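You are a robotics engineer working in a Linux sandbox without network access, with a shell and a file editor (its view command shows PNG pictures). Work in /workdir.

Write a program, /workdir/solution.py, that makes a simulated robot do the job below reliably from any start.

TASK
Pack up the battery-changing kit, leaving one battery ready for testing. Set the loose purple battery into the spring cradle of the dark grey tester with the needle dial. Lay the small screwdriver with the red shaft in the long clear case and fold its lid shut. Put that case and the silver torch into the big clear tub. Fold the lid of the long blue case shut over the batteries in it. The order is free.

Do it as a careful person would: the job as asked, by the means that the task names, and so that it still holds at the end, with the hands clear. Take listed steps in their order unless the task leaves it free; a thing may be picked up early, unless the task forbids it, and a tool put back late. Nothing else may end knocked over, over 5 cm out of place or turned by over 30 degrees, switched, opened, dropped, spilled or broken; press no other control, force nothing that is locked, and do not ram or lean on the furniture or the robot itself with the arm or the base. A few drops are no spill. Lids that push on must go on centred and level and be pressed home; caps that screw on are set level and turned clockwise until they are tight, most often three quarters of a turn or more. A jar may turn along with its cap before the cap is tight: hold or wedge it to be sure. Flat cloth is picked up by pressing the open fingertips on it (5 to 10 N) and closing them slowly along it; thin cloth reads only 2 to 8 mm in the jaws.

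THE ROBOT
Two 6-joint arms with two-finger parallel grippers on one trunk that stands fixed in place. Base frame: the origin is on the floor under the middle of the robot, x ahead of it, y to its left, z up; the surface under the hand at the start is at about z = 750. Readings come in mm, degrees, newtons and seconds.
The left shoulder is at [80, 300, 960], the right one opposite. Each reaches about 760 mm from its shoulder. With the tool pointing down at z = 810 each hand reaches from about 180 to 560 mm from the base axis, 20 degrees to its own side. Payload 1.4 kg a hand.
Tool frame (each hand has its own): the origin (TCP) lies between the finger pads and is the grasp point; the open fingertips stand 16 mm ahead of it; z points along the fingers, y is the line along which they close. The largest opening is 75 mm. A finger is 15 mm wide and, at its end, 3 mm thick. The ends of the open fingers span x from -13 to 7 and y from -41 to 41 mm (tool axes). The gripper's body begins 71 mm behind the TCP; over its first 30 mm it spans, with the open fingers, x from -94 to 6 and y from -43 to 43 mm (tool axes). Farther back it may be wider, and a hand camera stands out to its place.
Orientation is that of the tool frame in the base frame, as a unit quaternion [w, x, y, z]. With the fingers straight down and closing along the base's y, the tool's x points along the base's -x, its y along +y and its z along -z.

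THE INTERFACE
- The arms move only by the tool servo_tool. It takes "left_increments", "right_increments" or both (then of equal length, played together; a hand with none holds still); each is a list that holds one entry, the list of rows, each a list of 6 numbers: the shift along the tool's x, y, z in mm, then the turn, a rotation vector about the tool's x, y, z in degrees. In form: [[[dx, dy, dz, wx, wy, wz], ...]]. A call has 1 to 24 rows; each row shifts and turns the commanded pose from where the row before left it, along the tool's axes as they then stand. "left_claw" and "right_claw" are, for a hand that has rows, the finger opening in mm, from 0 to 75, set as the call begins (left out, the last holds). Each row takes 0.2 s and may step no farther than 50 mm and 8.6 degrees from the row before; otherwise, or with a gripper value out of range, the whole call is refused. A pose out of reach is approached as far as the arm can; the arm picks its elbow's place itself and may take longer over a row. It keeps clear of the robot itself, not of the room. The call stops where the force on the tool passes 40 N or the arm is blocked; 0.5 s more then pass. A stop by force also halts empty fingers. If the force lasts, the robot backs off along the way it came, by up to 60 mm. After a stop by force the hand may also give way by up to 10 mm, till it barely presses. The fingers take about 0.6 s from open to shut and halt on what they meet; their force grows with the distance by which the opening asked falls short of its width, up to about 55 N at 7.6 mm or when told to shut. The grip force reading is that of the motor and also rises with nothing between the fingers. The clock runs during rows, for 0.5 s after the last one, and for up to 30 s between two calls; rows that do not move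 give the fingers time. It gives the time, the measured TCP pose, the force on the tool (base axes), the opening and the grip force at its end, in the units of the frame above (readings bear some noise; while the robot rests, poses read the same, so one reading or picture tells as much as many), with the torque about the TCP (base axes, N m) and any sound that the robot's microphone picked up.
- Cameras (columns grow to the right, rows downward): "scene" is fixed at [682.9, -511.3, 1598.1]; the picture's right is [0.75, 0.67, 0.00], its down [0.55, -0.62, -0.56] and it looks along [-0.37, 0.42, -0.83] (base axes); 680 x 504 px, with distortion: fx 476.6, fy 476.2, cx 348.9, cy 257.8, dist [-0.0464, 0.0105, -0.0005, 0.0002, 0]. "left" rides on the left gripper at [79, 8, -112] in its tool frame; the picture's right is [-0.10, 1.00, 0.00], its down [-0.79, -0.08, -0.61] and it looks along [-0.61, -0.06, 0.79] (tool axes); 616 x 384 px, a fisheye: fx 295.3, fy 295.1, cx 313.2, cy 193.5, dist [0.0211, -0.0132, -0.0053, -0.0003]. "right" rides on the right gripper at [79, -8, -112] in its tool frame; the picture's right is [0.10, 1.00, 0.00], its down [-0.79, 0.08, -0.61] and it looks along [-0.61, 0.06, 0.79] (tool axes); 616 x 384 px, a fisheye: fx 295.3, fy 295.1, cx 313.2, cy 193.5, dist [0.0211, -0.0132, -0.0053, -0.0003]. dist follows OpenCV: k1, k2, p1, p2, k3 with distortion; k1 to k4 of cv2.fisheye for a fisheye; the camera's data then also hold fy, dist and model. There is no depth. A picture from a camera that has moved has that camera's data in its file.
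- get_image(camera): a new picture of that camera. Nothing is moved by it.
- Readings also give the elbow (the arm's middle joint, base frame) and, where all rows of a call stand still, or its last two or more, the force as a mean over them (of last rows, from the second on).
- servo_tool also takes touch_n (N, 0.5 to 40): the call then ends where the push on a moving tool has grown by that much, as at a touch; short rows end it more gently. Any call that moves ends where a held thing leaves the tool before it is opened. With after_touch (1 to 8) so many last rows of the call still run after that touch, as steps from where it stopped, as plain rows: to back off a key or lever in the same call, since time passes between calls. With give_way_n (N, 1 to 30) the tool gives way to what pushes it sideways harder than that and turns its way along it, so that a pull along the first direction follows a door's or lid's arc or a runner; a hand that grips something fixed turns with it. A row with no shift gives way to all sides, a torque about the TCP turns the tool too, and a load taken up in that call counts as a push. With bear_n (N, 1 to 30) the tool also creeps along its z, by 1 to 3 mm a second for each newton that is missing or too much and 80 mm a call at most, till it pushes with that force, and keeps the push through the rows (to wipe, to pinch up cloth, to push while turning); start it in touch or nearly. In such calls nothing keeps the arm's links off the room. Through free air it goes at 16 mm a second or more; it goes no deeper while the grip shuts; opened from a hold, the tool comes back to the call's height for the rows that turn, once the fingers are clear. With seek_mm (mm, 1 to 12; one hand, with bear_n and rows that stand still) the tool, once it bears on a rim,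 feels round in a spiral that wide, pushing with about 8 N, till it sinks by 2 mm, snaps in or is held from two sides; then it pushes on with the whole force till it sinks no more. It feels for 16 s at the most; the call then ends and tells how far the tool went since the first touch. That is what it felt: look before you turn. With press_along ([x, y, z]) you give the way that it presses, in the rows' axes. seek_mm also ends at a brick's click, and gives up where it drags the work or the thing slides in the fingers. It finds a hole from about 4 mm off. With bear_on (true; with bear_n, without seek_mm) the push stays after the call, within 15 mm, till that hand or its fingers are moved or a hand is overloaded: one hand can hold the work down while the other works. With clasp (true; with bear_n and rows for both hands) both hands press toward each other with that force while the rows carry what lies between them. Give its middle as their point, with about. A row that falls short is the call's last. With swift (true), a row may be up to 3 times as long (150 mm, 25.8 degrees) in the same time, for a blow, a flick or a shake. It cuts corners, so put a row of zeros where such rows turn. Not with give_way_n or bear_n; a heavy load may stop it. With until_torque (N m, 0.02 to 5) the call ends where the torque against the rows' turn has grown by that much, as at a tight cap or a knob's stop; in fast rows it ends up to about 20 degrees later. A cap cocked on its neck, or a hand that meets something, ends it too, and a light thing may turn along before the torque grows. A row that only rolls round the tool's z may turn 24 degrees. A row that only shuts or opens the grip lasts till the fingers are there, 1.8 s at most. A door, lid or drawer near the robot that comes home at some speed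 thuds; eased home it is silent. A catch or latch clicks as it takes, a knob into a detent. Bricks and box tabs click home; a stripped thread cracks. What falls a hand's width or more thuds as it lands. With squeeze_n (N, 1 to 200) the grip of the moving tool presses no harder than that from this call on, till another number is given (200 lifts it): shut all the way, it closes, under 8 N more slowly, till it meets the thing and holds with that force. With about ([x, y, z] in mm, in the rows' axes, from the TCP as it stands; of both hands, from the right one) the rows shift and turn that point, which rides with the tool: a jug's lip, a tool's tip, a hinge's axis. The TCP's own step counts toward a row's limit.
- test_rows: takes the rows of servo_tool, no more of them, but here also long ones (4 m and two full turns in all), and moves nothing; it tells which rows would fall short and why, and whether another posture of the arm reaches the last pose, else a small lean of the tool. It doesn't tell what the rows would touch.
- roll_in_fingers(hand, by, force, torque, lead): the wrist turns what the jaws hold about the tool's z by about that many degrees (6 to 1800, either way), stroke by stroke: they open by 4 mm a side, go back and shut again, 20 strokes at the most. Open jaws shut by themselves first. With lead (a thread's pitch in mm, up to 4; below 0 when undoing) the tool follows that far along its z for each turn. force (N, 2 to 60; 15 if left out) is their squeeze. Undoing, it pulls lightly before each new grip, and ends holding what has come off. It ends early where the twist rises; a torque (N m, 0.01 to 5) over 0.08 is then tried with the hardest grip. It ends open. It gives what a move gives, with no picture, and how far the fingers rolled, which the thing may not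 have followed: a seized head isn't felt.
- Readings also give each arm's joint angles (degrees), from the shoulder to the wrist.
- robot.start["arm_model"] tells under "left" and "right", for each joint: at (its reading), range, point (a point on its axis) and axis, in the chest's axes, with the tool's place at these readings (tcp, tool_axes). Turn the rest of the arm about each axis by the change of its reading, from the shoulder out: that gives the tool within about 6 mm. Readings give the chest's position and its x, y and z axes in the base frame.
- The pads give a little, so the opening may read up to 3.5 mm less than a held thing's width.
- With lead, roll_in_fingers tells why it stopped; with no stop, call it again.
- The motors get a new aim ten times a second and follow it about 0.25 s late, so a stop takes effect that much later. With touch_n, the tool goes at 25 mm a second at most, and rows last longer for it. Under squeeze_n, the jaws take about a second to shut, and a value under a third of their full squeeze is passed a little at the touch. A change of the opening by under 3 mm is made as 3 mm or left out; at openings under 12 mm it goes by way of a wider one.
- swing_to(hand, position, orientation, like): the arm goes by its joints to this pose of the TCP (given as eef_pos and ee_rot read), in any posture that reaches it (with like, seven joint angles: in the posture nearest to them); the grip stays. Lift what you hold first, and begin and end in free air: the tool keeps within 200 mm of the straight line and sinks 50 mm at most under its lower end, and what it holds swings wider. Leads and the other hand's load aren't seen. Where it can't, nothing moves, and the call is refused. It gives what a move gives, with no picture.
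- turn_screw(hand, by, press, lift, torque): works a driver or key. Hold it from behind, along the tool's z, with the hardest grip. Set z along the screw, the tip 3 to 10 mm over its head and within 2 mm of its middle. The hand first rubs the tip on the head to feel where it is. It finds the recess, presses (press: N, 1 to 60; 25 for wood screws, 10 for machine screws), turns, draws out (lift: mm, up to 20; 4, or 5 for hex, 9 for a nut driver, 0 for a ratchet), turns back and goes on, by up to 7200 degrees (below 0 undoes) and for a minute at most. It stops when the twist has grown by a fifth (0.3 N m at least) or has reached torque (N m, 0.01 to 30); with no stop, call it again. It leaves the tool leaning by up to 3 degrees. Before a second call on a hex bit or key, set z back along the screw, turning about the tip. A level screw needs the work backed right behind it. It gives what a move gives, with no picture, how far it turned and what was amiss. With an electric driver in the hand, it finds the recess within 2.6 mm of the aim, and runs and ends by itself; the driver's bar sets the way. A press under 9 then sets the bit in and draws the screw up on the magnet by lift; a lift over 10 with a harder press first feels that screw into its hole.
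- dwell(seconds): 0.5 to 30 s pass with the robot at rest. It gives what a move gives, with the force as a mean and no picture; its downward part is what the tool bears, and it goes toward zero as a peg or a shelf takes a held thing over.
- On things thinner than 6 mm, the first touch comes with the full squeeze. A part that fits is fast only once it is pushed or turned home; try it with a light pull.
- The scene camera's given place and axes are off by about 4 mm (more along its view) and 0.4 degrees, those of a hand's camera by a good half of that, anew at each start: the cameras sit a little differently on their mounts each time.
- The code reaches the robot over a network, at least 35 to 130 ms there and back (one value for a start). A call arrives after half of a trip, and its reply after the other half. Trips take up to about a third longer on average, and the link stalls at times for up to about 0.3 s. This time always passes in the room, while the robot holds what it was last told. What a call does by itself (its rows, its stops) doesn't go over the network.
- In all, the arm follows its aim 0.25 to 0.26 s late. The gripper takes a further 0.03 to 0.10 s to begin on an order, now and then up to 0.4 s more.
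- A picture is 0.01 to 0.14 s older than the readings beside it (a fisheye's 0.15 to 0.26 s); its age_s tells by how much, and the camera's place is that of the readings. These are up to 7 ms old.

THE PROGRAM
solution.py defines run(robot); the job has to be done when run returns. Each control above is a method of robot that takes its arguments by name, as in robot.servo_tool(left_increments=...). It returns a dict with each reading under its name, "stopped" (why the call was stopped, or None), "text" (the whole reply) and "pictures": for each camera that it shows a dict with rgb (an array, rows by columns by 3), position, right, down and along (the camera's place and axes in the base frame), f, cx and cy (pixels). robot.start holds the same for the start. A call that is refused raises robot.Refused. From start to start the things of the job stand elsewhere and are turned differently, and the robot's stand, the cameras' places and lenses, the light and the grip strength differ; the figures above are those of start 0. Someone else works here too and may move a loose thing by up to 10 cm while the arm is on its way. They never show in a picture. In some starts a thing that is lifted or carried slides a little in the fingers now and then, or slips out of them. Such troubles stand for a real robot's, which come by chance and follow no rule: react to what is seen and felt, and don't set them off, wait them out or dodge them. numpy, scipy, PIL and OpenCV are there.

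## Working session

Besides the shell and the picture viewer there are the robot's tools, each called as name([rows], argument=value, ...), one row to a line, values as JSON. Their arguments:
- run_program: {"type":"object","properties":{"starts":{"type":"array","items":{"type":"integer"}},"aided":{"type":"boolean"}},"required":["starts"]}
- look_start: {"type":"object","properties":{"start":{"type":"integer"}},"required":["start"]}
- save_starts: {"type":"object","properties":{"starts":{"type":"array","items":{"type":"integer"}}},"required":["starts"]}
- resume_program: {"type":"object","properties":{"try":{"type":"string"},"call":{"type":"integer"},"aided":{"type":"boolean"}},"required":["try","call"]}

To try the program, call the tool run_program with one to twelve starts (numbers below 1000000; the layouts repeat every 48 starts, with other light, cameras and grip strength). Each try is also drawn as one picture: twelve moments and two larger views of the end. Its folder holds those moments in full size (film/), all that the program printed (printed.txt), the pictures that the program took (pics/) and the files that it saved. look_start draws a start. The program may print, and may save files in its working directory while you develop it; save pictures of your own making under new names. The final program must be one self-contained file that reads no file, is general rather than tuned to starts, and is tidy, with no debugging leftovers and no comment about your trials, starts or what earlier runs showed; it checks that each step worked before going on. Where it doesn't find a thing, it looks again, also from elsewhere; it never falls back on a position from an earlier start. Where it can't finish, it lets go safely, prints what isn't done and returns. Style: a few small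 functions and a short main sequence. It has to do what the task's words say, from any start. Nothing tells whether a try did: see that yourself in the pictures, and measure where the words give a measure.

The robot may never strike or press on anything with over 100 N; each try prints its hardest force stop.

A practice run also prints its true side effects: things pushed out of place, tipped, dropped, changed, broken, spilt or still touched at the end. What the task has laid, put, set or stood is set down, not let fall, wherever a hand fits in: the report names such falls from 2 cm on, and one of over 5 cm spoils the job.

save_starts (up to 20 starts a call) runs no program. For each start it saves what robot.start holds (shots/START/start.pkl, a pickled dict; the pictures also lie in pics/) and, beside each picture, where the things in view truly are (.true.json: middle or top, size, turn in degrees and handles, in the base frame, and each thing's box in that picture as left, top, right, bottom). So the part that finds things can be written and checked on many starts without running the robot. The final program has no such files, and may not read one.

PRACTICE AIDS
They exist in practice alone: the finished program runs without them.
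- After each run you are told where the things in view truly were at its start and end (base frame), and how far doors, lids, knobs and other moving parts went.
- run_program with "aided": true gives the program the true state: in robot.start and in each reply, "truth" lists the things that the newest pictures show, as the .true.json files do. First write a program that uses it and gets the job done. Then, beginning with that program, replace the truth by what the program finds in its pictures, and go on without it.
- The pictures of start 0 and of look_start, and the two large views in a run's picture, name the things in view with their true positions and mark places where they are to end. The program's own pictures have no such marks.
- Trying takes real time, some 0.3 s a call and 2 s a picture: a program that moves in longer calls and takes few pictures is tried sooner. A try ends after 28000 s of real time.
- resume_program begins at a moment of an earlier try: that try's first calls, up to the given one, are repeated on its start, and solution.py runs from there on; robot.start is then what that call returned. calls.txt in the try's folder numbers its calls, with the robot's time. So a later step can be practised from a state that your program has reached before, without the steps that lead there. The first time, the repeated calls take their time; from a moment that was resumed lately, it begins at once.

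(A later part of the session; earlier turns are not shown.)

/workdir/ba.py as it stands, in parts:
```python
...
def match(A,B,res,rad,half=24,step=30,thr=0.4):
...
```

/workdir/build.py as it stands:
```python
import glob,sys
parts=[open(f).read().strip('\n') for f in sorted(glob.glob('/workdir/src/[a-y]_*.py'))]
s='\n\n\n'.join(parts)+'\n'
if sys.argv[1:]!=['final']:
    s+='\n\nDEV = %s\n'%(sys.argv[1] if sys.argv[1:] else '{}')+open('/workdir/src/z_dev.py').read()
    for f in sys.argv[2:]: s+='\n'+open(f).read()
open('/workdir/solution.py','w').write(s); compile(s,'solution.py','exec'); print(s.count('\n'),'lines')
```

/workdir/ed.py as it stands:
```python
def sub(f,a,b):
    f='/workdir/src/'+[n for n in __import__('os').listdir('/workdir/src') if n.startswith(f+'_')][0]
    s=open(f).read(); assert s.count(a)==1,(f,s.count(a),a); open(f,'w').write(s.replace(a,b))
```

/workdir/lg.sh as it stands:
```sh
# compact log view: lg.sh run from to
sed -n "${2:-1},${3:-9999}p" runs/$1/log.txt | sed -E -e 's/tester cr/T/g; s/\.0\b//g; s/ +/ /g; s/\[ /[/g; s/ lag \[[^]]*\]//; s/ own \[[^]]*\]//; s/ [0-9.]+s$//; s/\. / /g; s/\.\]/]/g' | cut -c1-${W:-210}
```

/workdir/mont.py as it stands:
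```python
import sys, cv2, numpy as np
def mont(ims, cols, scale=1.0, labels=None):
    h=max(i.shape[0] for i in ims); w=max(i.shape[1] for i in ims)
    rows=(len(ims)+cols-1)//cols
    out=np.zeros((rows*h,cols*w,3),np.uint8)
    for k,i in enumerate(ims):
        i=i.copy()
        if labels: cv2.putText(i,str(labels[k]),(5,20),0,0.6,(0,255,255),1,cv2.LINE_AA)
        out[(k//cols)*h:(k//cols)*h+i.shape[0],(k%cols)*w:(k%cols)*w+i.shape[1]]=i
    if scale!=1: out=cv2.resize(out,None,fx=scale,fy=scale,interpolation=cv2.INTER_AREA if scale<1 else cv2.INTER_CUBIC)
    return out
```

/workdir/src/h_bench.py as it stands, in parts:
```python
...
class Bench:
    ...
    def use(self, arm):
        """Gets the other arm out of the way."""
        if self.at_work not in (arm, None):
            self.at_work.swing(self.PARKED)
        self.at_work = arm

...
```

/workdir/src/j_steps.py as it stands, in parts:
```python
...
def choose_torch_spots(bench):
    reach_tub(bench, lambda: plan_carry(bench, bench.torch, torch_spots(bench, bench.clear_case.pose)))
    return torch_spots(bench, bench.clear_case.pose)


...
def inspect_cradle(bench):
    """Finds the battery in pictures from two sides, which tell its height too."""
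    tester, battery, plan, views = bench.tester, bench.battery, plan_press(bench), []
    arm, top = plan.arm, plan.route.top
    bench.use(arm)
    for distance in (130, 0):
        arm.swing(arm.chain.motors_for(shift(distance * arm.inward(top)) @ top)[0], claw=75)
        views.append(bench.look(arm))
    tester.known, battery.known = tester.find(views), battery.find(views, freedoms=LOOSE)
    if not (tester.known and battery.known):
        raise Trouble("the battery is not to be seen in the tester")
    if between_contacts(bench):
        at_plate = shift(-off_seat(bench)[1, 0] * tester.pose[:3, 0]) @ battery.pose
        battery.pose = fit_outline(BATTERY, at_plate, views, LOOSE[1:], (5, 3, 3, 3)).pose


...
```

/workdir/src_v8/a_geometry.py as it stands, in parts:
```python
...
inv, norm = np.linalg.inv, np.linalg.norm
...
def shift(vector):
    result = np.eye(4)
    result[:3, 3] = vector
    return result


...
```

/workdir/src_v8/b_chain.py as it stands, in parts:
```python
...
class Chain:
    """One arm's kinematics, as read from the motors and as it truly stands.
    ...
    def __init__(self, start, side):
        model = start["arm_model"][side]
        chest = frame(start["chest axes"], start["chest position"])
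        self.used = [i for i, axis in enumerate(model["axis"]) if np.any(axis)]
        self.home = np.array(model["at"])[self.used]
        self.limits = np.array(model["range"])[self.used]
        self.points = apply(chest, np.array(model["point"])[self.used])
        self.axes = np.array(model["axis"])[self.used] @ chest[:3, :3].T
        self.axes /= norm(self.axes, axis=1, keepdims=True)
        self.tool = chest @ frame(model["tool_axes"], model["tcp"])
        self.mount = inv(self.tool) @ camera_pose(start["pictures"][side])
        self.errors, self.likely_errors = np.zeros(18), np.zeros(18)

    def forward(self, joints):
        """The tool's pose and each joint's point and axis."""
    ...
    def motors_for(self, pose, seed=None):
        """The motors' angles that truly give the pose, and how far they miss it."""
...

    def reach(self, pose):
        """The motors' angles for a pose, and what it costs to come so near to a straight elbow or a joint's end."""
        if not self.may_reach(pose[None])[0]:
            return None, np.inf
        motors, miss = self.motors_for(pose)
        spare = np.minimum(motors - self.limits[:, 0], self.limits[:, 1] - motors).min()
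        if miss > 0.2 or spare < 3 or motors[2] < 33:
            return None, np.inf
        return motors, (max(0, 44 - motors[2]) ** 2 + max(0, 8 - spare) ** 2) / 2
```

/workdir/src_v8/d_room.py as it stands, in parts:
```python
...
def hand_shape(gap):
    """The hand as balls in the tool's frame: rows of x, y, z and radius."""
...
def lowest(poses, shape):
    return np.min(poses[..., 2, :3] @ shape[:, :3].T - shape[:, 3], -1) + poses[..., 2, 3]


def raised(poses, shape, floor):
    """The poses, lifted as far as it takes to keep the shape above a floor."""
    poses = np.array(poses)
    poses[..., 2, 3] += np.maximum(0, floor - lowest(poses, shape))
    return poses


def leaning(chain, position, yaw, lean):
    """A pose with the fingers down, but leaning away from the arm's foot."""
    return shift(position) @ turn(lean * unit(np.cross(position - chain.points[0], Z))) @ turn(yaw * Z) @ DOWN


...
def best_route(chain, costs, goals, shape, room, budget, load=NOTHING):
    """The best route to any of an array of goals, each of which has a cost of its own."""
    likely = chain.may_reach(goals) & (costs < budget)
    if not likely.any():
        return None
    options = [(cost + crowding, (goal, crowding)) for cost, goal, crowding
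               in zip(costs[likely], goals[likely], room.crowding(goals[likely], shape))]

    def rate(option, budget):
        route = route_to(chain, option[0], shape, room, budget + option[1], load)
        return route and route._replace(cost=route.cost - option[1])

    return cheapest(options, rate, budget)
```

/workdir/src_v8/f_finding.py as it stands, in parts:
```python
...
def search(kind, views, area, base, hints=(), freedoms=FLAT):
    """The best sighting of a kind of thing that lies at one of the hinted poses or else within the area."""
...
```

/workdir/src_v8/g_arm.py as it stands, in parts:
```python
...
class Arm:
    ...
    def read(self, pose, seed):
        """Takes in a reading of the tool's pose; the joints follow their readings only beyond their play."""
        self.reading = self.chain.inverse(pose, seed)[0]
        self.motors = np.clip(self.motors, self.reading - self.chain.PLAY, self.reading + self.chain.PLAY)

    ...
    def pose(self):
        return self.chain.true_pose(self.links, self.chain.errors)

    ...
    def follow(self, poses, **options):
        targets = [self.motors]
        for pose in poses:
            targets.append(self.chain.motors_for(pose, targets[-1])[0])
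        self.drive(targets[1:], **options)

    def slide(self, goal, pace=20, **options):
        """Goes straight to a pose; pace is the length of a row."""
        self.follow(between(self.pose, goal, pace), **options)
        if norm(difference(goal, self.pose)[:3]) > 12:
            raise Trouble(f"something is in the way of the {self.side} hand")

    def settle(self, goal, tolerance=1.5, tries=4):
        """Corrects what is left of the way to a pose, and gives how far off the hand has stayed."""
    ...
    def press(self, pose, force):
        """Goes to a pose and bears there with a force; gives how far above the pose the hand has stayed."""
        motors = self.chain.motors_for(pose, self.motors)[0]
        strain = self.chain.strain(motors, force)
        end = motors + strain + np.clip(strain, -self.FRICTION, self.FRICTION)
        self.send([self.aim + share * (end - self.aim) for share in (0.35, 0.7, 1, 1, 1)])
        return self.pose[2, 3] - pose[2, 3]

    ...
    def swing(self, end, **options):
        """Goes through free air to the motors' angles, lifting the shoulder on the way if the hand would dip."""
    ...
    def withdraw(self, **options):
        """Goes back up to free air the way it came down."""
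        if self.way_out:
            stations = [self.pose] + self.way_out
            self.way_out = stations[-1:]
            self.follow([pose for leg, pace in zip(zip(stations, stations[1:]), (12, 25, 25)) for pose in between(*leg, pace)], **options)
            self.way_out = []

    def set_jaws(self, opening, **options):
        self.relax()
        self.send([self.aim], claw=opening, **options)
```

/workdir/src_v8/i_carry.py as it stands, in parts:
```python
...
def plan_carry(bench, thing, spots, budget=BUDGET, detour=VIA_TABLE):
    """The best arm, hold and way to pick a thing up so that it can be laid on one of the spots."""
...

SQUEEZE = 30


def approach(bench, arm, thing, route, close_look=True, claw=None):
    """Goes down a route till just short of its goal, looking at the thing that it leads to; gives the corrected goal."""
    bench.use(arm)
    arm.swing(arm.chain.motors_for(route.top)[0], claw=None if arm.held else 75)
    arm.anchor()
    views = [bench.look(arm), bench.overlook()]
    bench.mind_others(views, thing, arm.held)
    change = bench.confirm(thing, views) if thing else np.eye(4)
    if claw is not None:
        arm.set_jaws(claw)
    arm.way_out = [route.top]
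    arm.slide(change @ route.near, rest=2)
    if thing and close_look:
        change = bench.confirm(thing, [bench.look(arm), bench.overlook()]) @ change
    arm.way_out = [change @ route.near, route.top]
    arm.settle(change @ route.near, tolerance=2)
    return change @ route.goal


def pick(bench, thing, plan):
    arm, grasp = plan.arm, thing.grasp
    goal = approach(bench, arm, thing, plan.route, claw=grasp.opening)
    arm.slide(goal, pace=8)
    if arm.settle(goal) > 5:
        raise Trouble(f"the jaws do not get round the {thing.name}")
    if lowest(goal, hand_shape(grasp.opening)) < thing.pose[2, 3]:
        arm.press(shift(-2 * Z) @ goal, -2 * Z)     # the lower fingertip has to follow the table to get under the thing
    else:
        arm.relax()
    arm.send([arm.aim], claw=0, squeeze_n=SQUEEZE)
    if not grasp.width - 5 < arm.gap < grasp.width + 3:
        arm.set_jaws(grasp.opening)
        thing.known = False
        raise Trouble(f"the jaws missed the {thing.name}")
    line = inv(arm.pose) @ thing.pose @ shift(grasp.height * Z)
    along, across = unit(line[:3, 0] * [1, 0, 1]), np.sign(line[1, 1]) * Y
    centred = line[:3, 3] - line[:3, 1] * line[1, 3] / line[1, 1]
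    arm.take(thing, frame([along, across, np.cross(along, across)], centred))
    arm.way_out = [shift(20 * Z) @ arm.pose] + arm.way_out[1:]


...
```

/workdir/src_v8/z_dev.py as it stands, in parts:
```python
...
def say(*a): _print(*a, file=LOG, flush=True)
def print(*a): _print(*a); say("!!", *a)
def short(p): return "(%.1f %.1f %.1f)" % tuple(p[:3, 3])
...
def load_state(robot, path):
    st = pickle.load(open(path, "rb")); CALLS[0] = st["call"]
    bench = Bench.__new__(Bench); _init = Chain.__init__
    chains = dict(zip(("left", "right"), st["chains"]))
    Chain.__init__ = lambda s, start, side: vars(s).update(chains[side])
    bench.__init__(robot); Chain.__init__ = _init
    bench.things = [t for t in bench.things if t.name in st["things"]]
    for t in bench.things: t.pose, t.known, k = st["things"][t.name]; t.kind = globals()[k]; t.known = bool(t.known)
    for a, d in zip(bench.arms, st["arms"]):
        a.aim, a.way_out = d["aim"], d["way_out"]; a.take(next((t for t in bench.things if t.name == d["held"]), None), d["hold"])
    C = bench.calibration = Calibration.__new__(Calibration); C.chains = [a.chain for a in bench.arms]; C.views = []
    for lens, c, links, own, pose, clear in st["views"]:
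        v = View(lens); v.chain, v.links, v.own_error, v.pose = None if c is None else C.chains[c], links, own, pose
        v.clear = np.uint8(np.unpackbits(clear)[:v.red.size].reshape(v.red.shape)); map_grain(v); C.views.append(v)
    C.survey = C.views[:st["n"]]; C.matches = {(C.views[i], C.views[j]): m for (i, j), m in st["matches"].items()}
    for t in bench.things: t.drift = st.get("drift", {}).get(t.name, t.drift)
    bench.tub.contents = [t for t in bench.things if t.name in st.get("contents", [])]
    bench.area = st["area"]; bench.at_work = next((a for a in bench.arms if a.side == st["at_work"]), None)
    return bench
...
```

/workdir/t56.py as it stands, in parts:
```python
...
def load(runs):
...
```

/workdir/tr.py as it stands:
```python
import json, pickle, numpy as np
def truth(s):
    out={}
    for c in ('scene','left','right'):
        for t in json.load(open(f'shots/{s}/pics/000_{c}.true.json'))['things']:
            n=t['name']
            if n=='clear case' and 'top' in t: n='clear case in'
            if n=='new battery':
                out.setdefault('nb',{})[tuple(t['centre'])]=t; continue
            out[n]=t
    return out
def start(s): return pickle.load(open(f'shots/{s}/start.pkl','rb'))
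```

```bash
cd /workdir; ls runs/047_start117/film; bash lg.sh 047_start117 1 9999 | sed -n '/== return_tub/,$p' | grep -v -E "look|scene" | sed -E 's/stopped in row ([0-9]+).*/STOP \1/; s/ yaw -?[0-9]+ span/ span/; s/stops so far: 4, the hardest at 40 N//' | cut -c1-180 | head -60; grep -n -E "^ *(207|208|233|239)\b" runs/047_start117/calls.txt | cut -c1-400
```

```text
00_0s.png
01_52s.png
02_77s.png
03_119s.png
04_164s.png
05_210s.png
06_264s.png
07_314s.png
08_353s.png
09_401s.png
10_440s.png
11_473s.png
== return_tub t 367.5 call 258
== state stow_torch_ at call 258
== stow_torch t 367.5 call 258
 approach right torch holding None cost 2.7 goal (235.9 -202.6 771.4) x [-11.6 92.3 36.6] z [17.7 38.2 -90.7]
 #259 t377.8 r (232 -183.7 910.2) z [19.8 19.9 -96 ] F [-0.2 0.4 -4.1] gap 35.5 0 
 #260 t378.6 r (231.6 -183.6 910.1) z [19.5 20 -96 ] F [-0.1 0.6 -0.2] gap 35.5 0 
 #261 t380.4 r (230.3 -215 910.3) z [16.9 38 -90.9] F [1.1 -0.6 1.5] gap 74.9 0.1 
 #262 t381.2 r (230.3 -215 910.4) z [17 38 -90.9] F [-0.2 -0.1 0.2] gap 74.9 0.1 
 search ['TORCH'] (231.2 -152.8 750) yaw 90 agree 0.80 moved [-3.4 3.6 -2.3]
 #265 t382.8 r (230.3 -215.2 910.3) z [17 37.9 -91 ] F [0.6 0.5 -1 ] gap 74.9 0.2 
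 #266 t384.8 r (230.3 -215.2 910.2) z [17 37.9 -91 ] F [-0.1 -0.1 0.5] gap 46.3 0 
 #267 t386.6 r (224.2 -211.3 814.4) z [18.1 37.7 -90.8] F [-2 -0.2 0.7] gap 46.3 0.1 right hand out of reach, approached as far as the arm can: row 6 (row 6: the arm would meet the
!! stow_torch: the right arm stopped: a pose is out of reach
 approach right torch holding None cost 2.6 goal (231.2 -199 769.8) x [-0.1 92.7 37.5] z [-0 37.5 -92.7]
 #268 t397 r (229 -214.9 911) z [17.4 37.7 -91 ] F [0.3 2.6 -2.3] gap 46.3 0 
 #269 t397.8 r (229.1 -215.1 911) z [17.6 37.5 -91 ] F [0.5 0.2 -0.1] gap 46.3 0.1 
 #270 t399.6 r (230.6 -210.5 905.6) z [-0.6 37.5 -92.7] F [-1.2 -1.1 -1.7] gap 74.9 0.2 
 #271 t400.4 r (230.6 -210.5 905.4) z [-0.6 37.5 -92.7] F [0.4 -0.5 0.2] gap 74.9 0.1 
 search ['TORCH'] (231 -152.6 750) yaw 89.8 agree 0.75 moved [-0.2 0.2 -0.2]
 #274 t402.8 r (230.5 -210.3 905.6) z [-0.6 37.5 -92.7] F [-0.3 -0.1 0.2] gap 46.3 0 
 #275 t405 r (230 -210.9 799.2) z [-0.4 37.5 -92.7] F [-0.1 1.8 2.6] gap 46.3 0 
 search ['TORCH'] (231.2 -154 750) yaw 90.6 agree 0.56 moved [0.2 -1.3 0.8]
 #278 t406.4 r (230.9 -212.3 798.4) z [-1.3 37.6 -92.7] F [-3.5 3.3 0.7] gap 46.3 0.1 
 settled [-1 -0.2 -1 0.1 0.5 0 ]
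 #279 t407.8 r (230.6 -199.7 769.4) z [-1.1 37.5 -92.7] F [-0.4 -1.6 3.6] gap 46.3 0.1 
 settled [-1.1 0.3 -0.4 0.1 0.5 -0.2]
 #280 t408.8 r (229.8 -199.7 769.4) z [-1.5 37.6 -92.7] F [-1.7 -0.1 0.6] gap 46.3 0 
 #281 t410.7 r (230.3 -199.7 769.3) z [-1.2 37.5 -92.7] F [-0.5 0.3 0 ] gap 29.5 31 
 approach right None holding torch cost 0.2 goal (336.7 109.1 770.4) x [66.8 -64.6 37 ] z [39.1 -11.8 -91.3]
 #282 t412.9 r (231.1 -211.1 907.1) z [0.5 37 -92.9] F [2.7 1.9 -2.5] gap 29.3 30  | torch>232,-165,910,89/49 | inhand [0.3 -1 0.5] span 49/44
 #283 t418.3 r (354.9 -21.5 962.6) z [25.7 -4.8 -96.5] F [-4.3 -4.3 -4.1] gap 29.3 30.6  | torch>355,-70,950,-92/112 | inhand [4 2.1 1.9] span 112/84
 #284 t420.9 r (325.1 114.1 911.6) z [39.7 -11.7 -91 ] F [-0.2 -2.2 -1.7] gap 29.3 30.6  | torch>362,81,916,-41/55 | inhand [3.8 -1 1.8] span 55/44
 #285 t421.7 r (325.2 114.4 910.9) z [39.7 -11.5 -91 ] F [0.1 -2.4 -2.3] gap 29.3 30.1  | inhand [3.3 -0.6 1.4] span 54/44
 #288 t424.4 r (324.6 113 800.6) z [40 -11.3 -90.9] F [-0.6 -1.5 -0.1] gap 29.3 30.6  | torch>362,82,805,-41/55 | inhand [2.8 0.9 1.4] span 55/44
 settled [0.4 0.1 1 0.2 -0.5 0.1]
 #289 t426 r (335.7 107.4 769.7) z [39.4 -12.4 -91.1] F [-0.2 1 0.1] gap 29.3 30.7  | torch>373,76,774,-41/53 | inhand [3.1 0.4 1.3] span 53/45
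 #290 t426.8 r (336.5 107.6 769.6) z [39.2 -12.6 -91.1] F [-2.9 -5.3 0.3] gap 29.3 30.3  | inhand [3.3 0.6 1.4] span 54/44
 settled [-0.2 -1.5 -0.8 -0.5 -0 -0.1]
 #291 t427.8 r (336.5 107.4 768.9) z [39.3 -12.5 -91.1] F [0.2 -0.9 0.7] gap 29.3 30.1 
 #292 t428.8 r (337.3 108.5 769.9) z [39.6 -12.2 -91 ] F [1.6 2.9 -1.2] gap 38.4 0.1  | torch>375,79,772,-41/44
 #293 t431.4 r (324.6 111.4 909) z [39 -12.3 -91.2] F [0.7 1.5 -0.9] gap 38.4 0 
 approach right torch holding None cost 0 goal (357.8 91.8 770) x [-77.1 63.7 0 ] z [0 0 -100]
 #295 t437.2 r (339.2 67.7 908.7) z [1.3 0.2 -100 ] F [3.9 5.9 1.5] gap 74.9 0.1 
 #296 t438.4 r (339.6 68.6 907.8) z [0.2 0.5 -100 ] F [2.2 4.6 0.9] gap 74.9 0 
 #297 t439.2 r (339.3 68.3 907.7) z [-0.1 0.3 -100 ] F [0.3 0.3 0.1] gap 74.9 0 
 search ['TORCH'] (374.8 79.1 750) yaw -40 agree 0.63 moved [1.6 0 -0.5]
 #300 t442.2 r (339.9 68.8 908.9) z [0.2 0.4 -100 ] F [0.8 0.9 1.3] gap 46.1 0.1 
 #301 t444.4 r (358.8 92.2 801.9) z [-0.1 0 -100 ] F [-3.3 -4.2 -0.1] gap 46.1 0 
 search ['TORCH'] (376.8 77.5 750) yaw -39.9 agree 0.61 moved [1.9 -1.6 0.1]
 #304 t446 r (360.5 90.3 801.6) z [0.1 -0.5 -100 ] F [-2.5 -1.8 0.3] gap 46.1 0.1 
 settled [-1 -0.1 -0.4 -0.3 -0.1 0.2]
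 #305 t447.4 r (362.9 90.8 771.1) z [0.4 0.4 -100 ] F [-0.3 -1.1 1.2] gap 46.1 0.2 
 #306 t448.2 r (359.1 86.6 766.3) z [-0.8 -0.8 -100 ] F [0.1 -0.8 1.7] gap 46.1 0 
 #307 t448.9 r (359.5 89.1 768.3) z [-0.6 -0.7 -100 ] F [-5.8 -8.1 1.4] gap 46.1 0.1 
 #308 t449.8 r (363 93 771.3) z [0.5 0.6 -100 ] F [-2 -2.8 -1 ] gap 46.1 0 
 #309 t450.6 r (362.2 91.7 770.2) z [0 0.1 -100 ] F [3.5 4.9 -0.5] gap 46.1 0 
 settled [0.7 1.3 0.2 0.1 -0 0 ]
 #310 t451.6 r (361.4 91 768.4) z [-0.2 0 -100 ] F [-1 -1.8 0.4] gap 46.1 0.1 
 #311 t453.1 r (362.6 92.4 771.6) z [0.1 0.3 -100 ] F [3.1 3.8 0.5] gap 29.5 30.2  | torch>377,81,772,-41/44
 approach right tub holding torch cost 0.2 goal (396.7 -96.5 779.1) x [-100 0.1 0.1] z [-0.1 0 -100 ]
207:207 296.3 s servo_tool
208:208 297.9 s servo_tool
233:233 335.9 s servo_tool
239:239 341.6 s servo_tool
```

```bash
cd /workdir; grep -h "arm would meet" runs/047_start117/log.txt | cut -c100-420; python3 - <<'E'
import cv2,numpy as np
a=cv2.imread('runs/047_start117/film/07_314s.png'); b=cv2.imread('runs/047_start117/film/08_353s.png')
print(a.shape)
h,w=a.shape[:2]
c=np.hstack([x[int(h*.15):int(h*.8),int(w*.15):int(w*.65)] for x in (a,b)])
c=cv2.resize(c,None,fx=1.8,fy=1.8,interpolation=cv2.INTER_CUBIC)
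cv2.imwrite('v117.png',np.uint8(255*(c/255.)**0.6))
E
```

```text
nd out of reach, approached as far as the arm can: row 6 (row 6: the arm would meet the robot's body; short by 15.0 mm and 0.0 degrees) | stops so far: 4, the hardest at 40 N
(400, 640, 3)
```

View /workdir/v117.png

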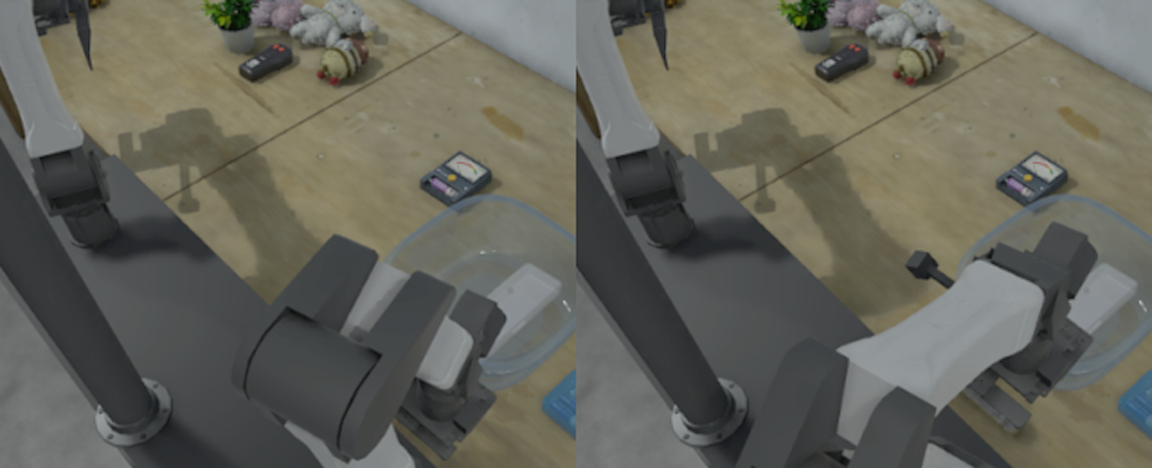

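```bash
cd /workdir; cat > exp.py <<'E'
def probe(bench):
    thing = bench.torch
    plan = plan_carry(bench, thing, choose_torch_spots(bench))
    arm = plan.arm
    goal = approach(bench, arm, thing, plan.route, claw=46)
    say("PROBE motors", arm.motors, "goal", short(goal))
    for gap, dx, dy in ((46, 0, 0), (38, 0, 0), (66, 0, 0), (46, 0, 45)):
        g = shift(dy * goal[:3, 0]) @ goal; g[2, 3] = goal[2, 3]
        arm.slide(shift(9 * Z) @ g, pace=4); arm.set_jaws(gap); arm.settle(shift(9 * Z) @ g)
        for dz in (7, 5.5, 4, 2.5, 1, -0.5, -2, -3.5):
            arm.follow([shift(dz * Z) @ g], rest=2)
            F = np.array(arm.reply["right_contact_force"])
            say("PROBE gap", gap, "dy", dy, "z %.1f tip %.1f" % (arm.pose[2, 3], lowest(arm.pose, hand_shape(gap))), F, np.array(arm.reply["right_moment"]) * 1000)
            if F[2] > 9: break
        arm.slide(shift(9 * Z) @ g, pace=4)
    arm.withdraw()
E
python3 build.py "dict(resume='/workdir/runs/047_start117/state_stow_torch.pkl', steps=['probe'], tries=1)" exp.py
```

```text
1967 lines
```

resume_program(try="047_start117", call=196, aided=true)

```text
start 117: the program ran to its end; ended at 282 s after 2 calls; force stops 0; side effects: none; picture: runs/048_start117/film.png
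truly, at the start (base frame, mm): doubtful battery middle [593.0, 226.0, 757.0], turned 178.0 degrees; tester cradle top [554.0, 86.0, 760.0], turned -90.0 degrees; small screwdriver middle [347.0, 59.0, 757.0], turned -176.0 degrees; clear case top [413.0, 172.0, 754.0], turned 15.0 degrees; clear case lid middle [402.0, 214.0, 804.0], turned to 95.0 degrees (shut 0.0, open 95.0); clear case middle [413.0, 172.0, 759.0], turned 15.0 degrees; clear plastic tub middle [418.0, -151.0, 808.0], turned -90.0 degrees; torch middle [237.0, -153.0, 772.0], turned 94.0 degrees; blue case lid middle [433.0, -401.0, 808.0], turned to 90.0 degrees (shut 0.0, open 95.0); new battery middle [386.0, -337.0, 761.0], turned -91.0 degrees; new battery middle [403.0, -343.0, 761.0], turned 94.0 degrees; new battery middle [370.0, -335.0, 761.0], turned -88.0 degrees; blue case middle [390.0, -401.0, 760.0], turned -90.0 degrees; tester cradle spring middle [554.0, 111.0, 767.0], slid to -0.0 (shut 0.0, open 6.0); notebook middle [580.0, -480.0, 756.0], turned -6.0 degrees; test button middle [578.0, 89.0, 773.0], slid to -0.0 (shut 0.0, open 3.0)
truly, at the end (base frame, mm): doubtful battery middle [553.0, 72.0, 767.0], turned -88.0 degrees; tester cradle top [552.0, 72.0, 760.0], turned -88.0 degrees; small screwdriver middle [403.0, -148.0, 766.0], turned -180.0 degrees; clear case top [418.0, -172.0, 762.0], turned 0.0 degrees; clear case lid middle [418.0, -171.0, 782.0], turned to -0.0 degrees (shut 0.0, open 95.0); clear case middle [418.0, -172.0, 767.0], turned 0.0 degrees; clear plastic tub middle [418.0, -151.0, 808.0], turned -90.0 degrees; torch middle [237.0, -153.0, 772.0], turned 94.0 degrees; blue case lid middle [389.0, -401.0, 775.0], turned to -0.0 degrees (shut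 0.0, open 95.0); blue case middle [389.0, -401.0, 760.0], turned -90.0 degrees; new battery middle [370.0, -335.0, 761.0], turned -88.0 degrees; new battery middle [386.0, -337.0, 761.0], turned -91.0 degrees; yellow duster middle [473.0, -742.0, 751.0], its own corners [[363.0, -649.0, 751.0], [378.0, -846.0, 752.0], [576.0, -831.0, 752.0], [561.0, -635.0, 752.0]], 100% lying open; new battery middle [403.0, -343.0, 761.0], turned 94.0 degrees; plastic pot plant middle [564.0, 684.0, 823.0], turned -90.0 degrees; remote control middle [562.0, 590.0, 763.0], turned -86.0 degrees
truly, parts that move: clear case lid turns from 0 (shut) to 95 (open) degrees: 95 at the start, -0 to 95 on the way, -0 at the end; blue case lid turns from 0 (shut) to 95 (open) degrees: 90 at the start, -0 to 90 on the way, -0 at the end; tester cradle spring slides from 0 (shut) to 6 (open) mm: -0 at the start, -0 to 3.5 on the way, 2.8 at the end; test button slides from 0 (shut) to 3 (open) mm: -0 at the start, -0 to -0 on the way, -0 at the end; reverse button slides from 0 (shut) to 2 (open) mm: -0 at the start, -0 to -0 on the way, -0 at the end; forward button slides from 0 (shut) to 2 (open) mm: -0 at the start, -0 to -0 on the way, -0 at the end
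Traceback (most recent call last):
  File "solution.py", line 1945, in run
    for name in DEV["steps"]: attempt(bench, globals()[name], DEV.get("tries", 2))
                              ~~~~~~~^^^^^^^^^^^^^^^^^^^^^^^^^^^^^^^^^^^^^^^^^^^^^
  File "solution.py", line 1937, in attempt
    say("==", step.__name__, "t", bench.robot.t, "call", CALLS[0]); return _attempt(bench, step, *a, **k)
                                                                           ~~~~~~~~^^^^^^^^^^^^^^^^^^^^^^
  File "solution.py", line 1800, in attempt
    step(bench)
    ~~~~^^^^^^^
  File "solution.py", line 1956, in probe
    goal = approach(bench, arm, thing, plan.route, claw=46)
  File "solution.py", line 1904, in approach
    say(" approach", arm.side, thing and thing.name, "holding", arm.held and arm.held.name, _route(route)); return _approach(bench, arm, thing, route, *a, **k)
                                                                                                                   ~~~~~~~~~^^^^^^^^^^^^^^^^^^^^^^^^^^^^^^^^^^^
  File "solution.py", line 1322, in approach
    arm.swing(arm.chain.motors_for(route.top)[0], claw=None if arm.held else 75)
              ~~~~~~~~~~~~~~~~~~~~^^^^^^^^^^^
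  File "solution.py", line 180, in motors_for
    bearing = heading(apply(pose, WRIST) - self.points[0])
                      ~~~~~^^^^^^^^^^^^^
  File "solution.py", line 69, in apply
    return np.asarray(points) @ pose[:3, :3].T + pose[:3, 3]
                                ~~~~^^^^^^^^
TypeError: 'NoneType' object is not subscriptable
```

```bash
cd /workdir; grep -E "PROBE|!!" runs/048_start117/log.txt | sed -E 's/ +/ /g' | cut -c1-150
```

```text
!! Traceback (most recent call last):
```

```bash
cd /workdir; sed -i 's/^    arm = plan.arm$/    plan = plan_detour(bench, thing, plan).plan; arm = plan.arm/' exp.py
python3 build.py "dict(resume='/workdir/runs/047_start117/state_stow_torch.pkl', steps=['probe'], tries=1)" exp.py
```

```text
1967 lines
```

resume_program(try="047_start117", call=196)

```text
start 117: the program ran to its end; ended at 342 s after 49 calls; force stops 0; side effects: toy tub is still touched; picture: runs/049_start117/film.png
truly, at the start (base frame, mm): doubtful battery middle [593.0, 226.0, 757.0], turned 178.0 degrees; tester cradle top [554.0, 86.0, 760.0], turned -90.0 degrees; small screwdriver middle [347.0, 59.0, 757.0], turned -176.0 degrees; clear case top [413.0, 172.0, 754.0], turned 15.0 degrees; clear case lid middle [402.0, 214.0, 804.0], turned to 95.0 degrees (shut 0.0, open 95.0); clear case middle [413.0, 172.0, 759.0], turned 15.0 degrees; clear plastic tub middle [418.0, -151.0, 808.0], turned -90.0 degrees; torch middle [237.0, -153.0, 772.0], turned 94.0 degrees; blue case lid middle [433.0, -401.0, 808.0], turned to 90.0 degrees (shut 0.0, open 95.0); new battery middle [386.0, -337.0, 761.0], turned -91.0 degrees; new battery middle [403.0, -343.0, 761.0], turned 94.0 degrees; new battery middle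 [370.0, -335.0, 761.0], turned -88.0 degrees; blue case middle [390.0, -401.0, 760.0], turned -90.0 degrees; tester cradle spring middle [554.0, 111.0, 767.0], slid to -0.0 (shut 0.0, open 6.0); notebook middle [580.0, -480.0, 756.0], turned -6.0 degrees; test button middle [578.0, 89.0, 773.0], slid to -0.0 (shut 0.0, open 3.0)
truly, at the end (base frame, mm): doubtful battery middle [553.0, 72.0, 767.0], turned -88.0 degrees; tester cradle top [552.0, 72.0, 760.0], turned -88.0 degrees; small screwdriver middle [408.0, -146.0, 766.0], turned -179.0 degrees; clear case top [425.0, -170.0, 762.0], turned 1.0 degrees; clear case lid middle [425.0, -169.0, 782.0], turned to -0.0 degrees (shut 0.0, open 95.0); clear case middle [425.0, -170.0, 767.0], turned 1.0 degrees; clear plastic tub middle [425.0, -149.0, 808.0], turned -90.0 degrees; torch middle [237.0, -153.0, 772.0], turned 94.0 degrees; blue case lid middle [389.0, -401.0, 775.0], turned to -0.0 degrees (shut 0.0, open 95.0); new battery middle [370.0, -335.0, 761.0], turned -88.0 degrees; new battery middle [386.0, -337.0, 761.0], turned -91.0 degrees; new battery middle [403.0, -343.0, 761.0], turned 94.0 degrees; blue case middle [389.0, -401.0, 760.0], turned -90.0 degrees; tester cradle spring middle [551.0, 100.0, 767.0], slid to 2.8 (shut 0.0, open 6.0); test button middle [576.0, 76.0, 773.0], slid to -0.0 (shut 0.0, open 3.0); battery tester middle [588.0, 76.0, 764.0], turned -88.0 degrees
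truly, parts that move: clear case lid turns from 0 (shut) to 95 (open) degrees: 95 at the start, -0 to 95 on the way, -0 at the end; blue case lid turns from 0 (shut) to 95 (open) degrees: 90 at the start, -0 to 90 on the way, -0 at the end; tester cradle spring slides from 0 (shut) to 6 (open) mm: -0 at the start, -0 to 2.8 on the way, 2.8 at the end; test button slides from 0 (shut) to 3 (open) mm: -0 at the start, -0 to -0 on the way, -0 at the end
probe: the right arm stopped: a pose is out of reach
```

```bash
cd /workdir; grep -E "PROBE|!!|approach" runs/049_start117/log.txt | sed -E 's/ +/ /g' | cut -c1-150
```

```text
 approach right torch holding None cost 3.6 goal (237.8 -173.4 771.2) x [-12.4 97.5 18.7] z [ 18.7 20.8 -96. ]
PROBE motors [ 15. -12.9 165.2 12. 80.1 102.5] goal (239.6 -175.4 771.2)
PROBE gap 46 dy 0 z 777.0 tip 755.4 [-1.9 -0.6 1.7] [-30. -10. -30.]
PROBE gap 46 dy 0 z 774.8 tip 753.3 [-1.5 -0.5 0. ] [ 0. 60. -30.]
PROBE gap 46 dy 0 z 775.0 tip 753.5 [0.9 0.8 0.2] [-10. 90. 10.]
PROBE gap 46 dy 0 z 772.3 tip 750.6 [-1.2 -0.1 1.4] [60. 50. 0.]
PROBE gap 46 dy 0 z 771.8 tip 750.3 [-1.7 -1.3 1.1] [ 30. -40. 40.]
PROBE gap 46 dy 0 z 771.3 tip 749.7 [-2.1 -2.3 9.4] [-170. 230. 50.]
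PROBE gap 38 dy 0 z 775.2 tip 754.6 [ 2.5 0.1 -1.2] [ 0. -30. 80.]
PROBE gap 38 dy 0 z 775.0 tip 754.3 [-1.6 -0.4 1.1] [-70. 10. -20.]
PROBE gap 38 dy 0 z 774.9 tip 754.2 [-1.6 -1.5 1.1] [-70. 40. -10.]
PROBE gap 38 dy 0 z 773.8 tip 753.0 [0. 0.3 2.2] [-60. 20. -30.]
PROBE gap 38 dy 0 z 770.8 tip 750.0 [-2.3 -1.6 6.1] [-160. 110. 0.]
PROBE gap 38 dy 0 z 770.6 tip 749.8 [-3.5 -2.8 6.8] [-70. 140. 70.]
PROBE gap 38 dy 0 z 769.9 tip 749.3 [-4.9 -8. 14.9] [-300. 330. 150.]
PROBE gap 66 dy 0 z 776.8 tip 753.3 [ 0.2 -0.3 -0.3] [0. 0. 0.]
PROBE gap 66 dy 0 z 776.4 tip 752.8 [-0.4 1.1 1.3] [-60. 60. -10.]
PROBE gap 66 dy 0 z 774.6 tip 751.0 [-1.5 -1.3 2.9] [40. 80. 0.]
PROBE gap 66 dy 0 z 773.7 tip 750.0 [-0.8 -3.4 5.3] [-100. 270. 150.]
PROBE gap 66 dy 0 z 773.1 tip 749.5 [-1.2 0. 7.4] [-200. 310. 100.]
PROBE gap 66 dy 0 z 773.0 tip 749.4 [-2.2 -2.8 11.4] [-330. 430. 140.]
 #245 t341.5 r (235.6 -134.3 781.1) z [ 19.4 20.6 -95.9] F [-1.9 -0.9 1.4] gap 66.0 0.1 right hand out of reach, approached as far as the arm can: row
!! probe: the right arm stopped: a pose is out of reach
```

```bash
cd /workdir; cat dev.py | head -20; cat > t78.py <<'E'
exec(open('dev.py').read())
import pickle
st=pickle.load(open('shots/0/start.pkl','rb')); c=Chain(st,'right')
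def stiff(j):
    tool,points,axes=c.forward(j); L=np.cross(axes,tool[:3,3]-points); C=L.T/c.STIFFNESS@L/1000
    return inv(C)[2,2]
print('probe',stiff(np.array([15,-12.9,165.2,12,80.1,102.5])))
for lean in (-12,0,12,24,36):
  for yaw in (0,90):
    print('lean',lean,'yaw',yaw,end=': ')
    for r in (170,200,230,260,300,350,400,450,500,550,600,650):
        p=leaning(c,c.points[0]*[1,1,0]+[r,0,765],yaw,lean); m,miss=c.motors_for(p)
        print('%d:%s'%(r,'%.1f'%stiff(m) if miss<.3 else '-'),end=' ')
    print()
E
python3 t78.py
```

```text
import glob,pickle,time,sys,json
for f in sorted(glob.glob('/workdir/src/[a-y]_*.py')): exec(compile(open(f).read(),f,'exec'))
from mont import mont
np.set_printoptions(precision=2,suppress=True,linewidth=200)
def bright(i,g=0.7): return np.clip(255*(i/255.)**g,0,255).astype(np.uint8)[...,::-1].copy()
def old_views(run):
    st,sc,log=pickle.load(open(run+'/log.pkl','rb'))
    ch={h:Chain(st,h) for h in ('left','right')}; V=[View(sc['pictures']['scene'])]
    for h,r,p,c in log:
        k=ch[h]; q,_=k.inverse(camera_pose(p)@inv(k.mount),np.array(r[h+'_joint angles'])[k.used]); qc,_=k.inverse(c,q)
        V.append(View(p,k,q+k.sag(q)-k.PLAY*np.tanh((qc-q)/0.1))); V[-1].q=q; V[-1].lag=qc-q
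    return st,list(ch.values()),V
import geo
from tr import truth,start
def onplane(v,uv,z): return geo.onplane(v.lens,v.pose,uv,z)
def button(v,c):
    uv=v.project(np.array(c,float)); H,W=v.red.shape
    if not(10<uv[0]<W-10 and 10<uv[1]<H-10): return None
    m=((v.blue<-0.45)&(v.light>-0.5)).astype(np.uint8); n,l,s,ce=cv2.connectedComponentsWithStats(m)
    ok=[i for i in range(1,n) if s[i,4]>6 and norm(onplane(v,ce[i],c[2])-c)<40]
probe 3.423889089551577
lean -12 yaw 0: 170:1.3 200:1.1 230:0.9 260:0.8 300:0.6 350:0.5 400:0.4 450:- 500:- 550:- 600:- 650:- 
lean -12 yaw 90: 170:1.7 200:1.4 230:1.1 260:0.9 300:0.7 350:0.6 400:0.4 450:0.4 500:- 550:- 600:- 650:- 
lean 0 yaw 0: 170:2.0 200:1.6 230:1.3 260:1.0 300:0.8 350:0.6 400:0.5 450:0.4 500:- 550:- 600:- 650:- 
lean 0 yaw 90: 170:2.7 200:2.1 230:1.6 260:1.3 300:1.0 350:0.7 400:0.6 450:0.4 500:0.3 550:- 600:- 650:- 
lean 12 yaw 0: 170:3.4 200:2.6 230:1.9 260:1.5 300:1.1 350:0.8 400:0.6 450:0.5 500:0.4 550:- 600:- 650:- 
lean 12 yaw 90: 170:5.2 200:3.7 230:2.6 260:2.0 300:1.4 350:1.0 400:0.7 450:0.5 500:0.4 550:0.3 600:- 650:- 
lean 24 yaw 0: 170:7.6 200:5.0 230:3.4 260:2.5 300:1.7 350:1.2 400:0.8 450:0.6 500:0.5 550:0.4 600:- 650:- 
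lean 24 yaw 90: 170:- 200:6.5 230:4.2 260:2.9 300:2.0 350:1.3 400:0.9 450:0.7 500:0.5 550:0.4 600:0.3 650:- 
lean 36 yaw 0: 170:- 200:- 230:5.9 260:4.0 300:2.6 350:1.7 400:1.2 450:0.8 500:0.6 550:0.5 600:0.4 650:- 
lean 36 yaw 90: 170:- 200:- 230:- 260:2.5 300:2.0 350:1.5 400:1.1 450:0.9 500:0.7 550:0.5 600:0.4 650:0.3 
```

```bash
cd /workdir; cat >> t78.py <<'E'
R=[]
for lean in (-12,0,12,24,36):
  for yaw in (0,45,90):
    for r in range(170,600,15):
        p=leaning(c,c.points[0]*[1,1,0]+[r,0,765],yaw,lean); m,miss=c.motors_for(p)
        if miss<.3: R.append((m[2],stiff(m)))
R=np.array(R)
for a in range(100,175,10):
    k=R[(R[:,0]>=a)&(R[:,0]<a+10),1]
    if len(k): print(a,k.min().round(1),k.max().round(1),end=' | ')
E
python3 t78.py | tail -1; bash lg.sh 047_start122 1 9999 | grep -B13 "do not get round" | grep -v -E "look|scene" | cut -c1-200
```

```text
100 0.6 0.8 | 110 0.7 0.9 | 120 0.8 1.2 | 130 1.0 1.5 | 140 1.3 2.2 | 150 1.7 3.4 | 160 2.0 6.7 | 170 2.5 8.4 |  #216 t313.6 r (308.5 107 803.9) z [14.2 -12.8 -98.2] F [-0.9 -0.2 2 ] gap 75.1 0.1 
 search ['CLEAR_SHUT'] (296.2 120.7 750) yaw -41 agree 0.93 moved [-0.4 0.3 0.1]
 #219 t314.7 r (308.6 105 800.5) z [13.9 -13.5 -98.1] F [0.7 0.8 0.5] gap 75.1 0 
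 #220 t315.5 r (310.5 108.1 801.9) z [14.3 -12.8 -98.1] F [-3.2 -5.4 0.5] gap 75.1 0 
 settled [0.4 -0.6 -1.4 -0.2 0.1 0 ]
 #221 t316.9 r (314.3 103.2 770.9) z [14 -13.2 -98.1] F [0 1.1 2 ] gap 75.1 0 
 #222 t317.6 r (313.8 102.8 768.3) z [14 -12.9 -98.2] F [1.7 3.2 -0.7] gap 75.1 0 
 #223 t318.4 r (313.9 101.9 769) z [14.1 -13.3 -98.1] F [1.4 2.4 -2.4] gap 75.1 0.1 
 #224 t319.2 r (316.3 106.3 775.3) z [15 -11.8 -98.2] F [2.7 5.3 -2.2] gap 75.1 0.1 
 #225 t320 r (311.2 101.6 768.7) z [13.7 -13.2 -98.2] F [-0.9 -3.5 0.8] gap 75.1 0.1 
 settled [-3.5 -3 -3.2 -0.4 0.4 0.1]
!! stow_case: the jaws do not get round the clear case
```

```bash
cd /workdir; cat > t79.py <<'E'
import glob,re,sys,numpy as np,collections
E=[];N=[];big=[]
for f in sorted(glob.glob(sys.argv[1])):
    L=open(f).read().splitlines()
    for i,l in enumerate(L):
        if l.startswith('   settled'):
            e=np.linalg.norm(np.array(re.search(r'\[([^]]*)\]',l).group(1).split(),float)[:3]); n=0
            while re.match(r'  #\d',L[i-1-n]): n+=1
            E.append(e); N.append(n)
            if e>2.5: big.append('%s:%d e%.1f n%d'%(f[5:-8].replace('_start',':'),i,e,n))
E=np.array(E); print(len(E),np.percentile(E,[50,90,97,99]),collections.Counter(N)); print(big)
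E
python3 t79.py 'runs/04[0-7]*/log.txt'
```

```text
1007 [1.25698051 1.8809554  2.59302051 3.46952986] Counter({1: 351, 2: 209, 0: 203, 3: 157, 4: 46, 5: 37, 6: 3, 7: 1})
['040:45:330 e4.2 n4', '041:52:182 e2.6 n5', '041:52:186 e2.9 n3', '041:52:284 e3.8 n3', '041:53:125 e4.9 n5', '041:53:217 e2.8 n4', '041:56:304 e3.1 n5', '041:68:344 e3.0 n3', '041:90:193 e3.6 n5', '041:90:280 e3.3 n3', '042:102:92 e2.6 n3', '042:103:268 e2.9 n3', '042:105:237 e2.6 n3', '042:105:283 e3.1 n3', '042:106:276 e3.9 n5', '042:107:221 e3.8 n5', '042:107:241 e4.7 n3', '042:96:175 e2.7 n5', '042:97:391 e3.1 n3', '042:99:273 e3.4 n3', '045:108:148 e4.1 n5', '045:108:152 e2.8 n3', '045:109:137 e3.0 n5', '045:111:234 e3.1 n3', '045:112:189 e3.1 n3', '045:112:276 e2.6 n3', '045:114:197 e4.1 n5', '047:116:183 e3.2 n3', '047:117:127 e2.9 n5', '047:117:336 e2.9 n5', '047:117:362 e3.5 n5', '047:119:270 e3.3 n3', '047:122:303 e5.6 n5']
```

```bash
cd /workdir; python3 - <<'E'
exec(open('ed.py').read())
sub('i','''    goal = approach(bench, arm, thing, plan.route, claw=grasp.opening)
    arm.slide(goal, pace=8)
''','''    goal = approach(bench, arm, thing, plan.route, claw=grasp.opening)
    if arm.motors[2] > FOLDED:
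        goal = raised(goal, hand_shape(grasp.opening), thing.pose[2, 3] + 1.5)
    arm.slide(goal, pace=8)
''')
sub('i','''SQUEEZE = 30
''','''SQUEEZE = 30
FOLDED = 143        # the elbow's angle from which the arm is too stiff to rest a fingertip on the table
''')
sub('i','''    bench.use(arm)
    arm.swing(arm.chain.motors_for(route.top)[0], claw=None if arm.held else 75)
''','''    bench.use(arm)
    arm.swing(arm.chain.motors_for(route.top)[0], claw=None if arm.held else 75)
''')
sub('i','''    arm.way_out = [route.top]
    arm.slide(change @ route.near, rest=2)
''','''    arm.way_out = [route.top]
    arm.chain.tried.append(route.goal)
    arm.slide(change @ route.near, rest=2)
''')
sub('b','''        self.errors, self.likely_errors = np.zeros(18), np.zeros(18)
''','''        self.errors, self.likely_errors = np.zeros(18), np.zeros(18)
        self.tried = []
''')
sub('b','''    def reach(self, pose):''','''    def repeats(self, poses):
        """For an array of poses, how often the hand has gone for each of them already."""
        return sum((norm((poses - pose) * [100, 100, 100, 1], axis=(1, 2)) < 12 for pose in self.tried), np.zeros(len(poses)))

    def reach(self, pose):''')
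sub('d','''    """The best route to any of an array of goals, each of which has a cost of its own."""
''','''    """The best route to any of an array of goals, each of which has a cost of its own; those tried in vain cost more."""
    costs = costs + 2.5 * chain.repeats(goals)
''')
sub('z','''    Chain.__init__ = lambda s, start, side: vars(s).update(chains[side])''','''    Chain.__init__ = lambda s, start, side: vars(s).update({"tried": [], **chains[side]})''')
E
python3 build.py "dict(resume='/workdir/runs/047_start117/state_stow_torch.pkl', steps=['stow_torch'], tries=3)"
```

```text
1960 lines
```

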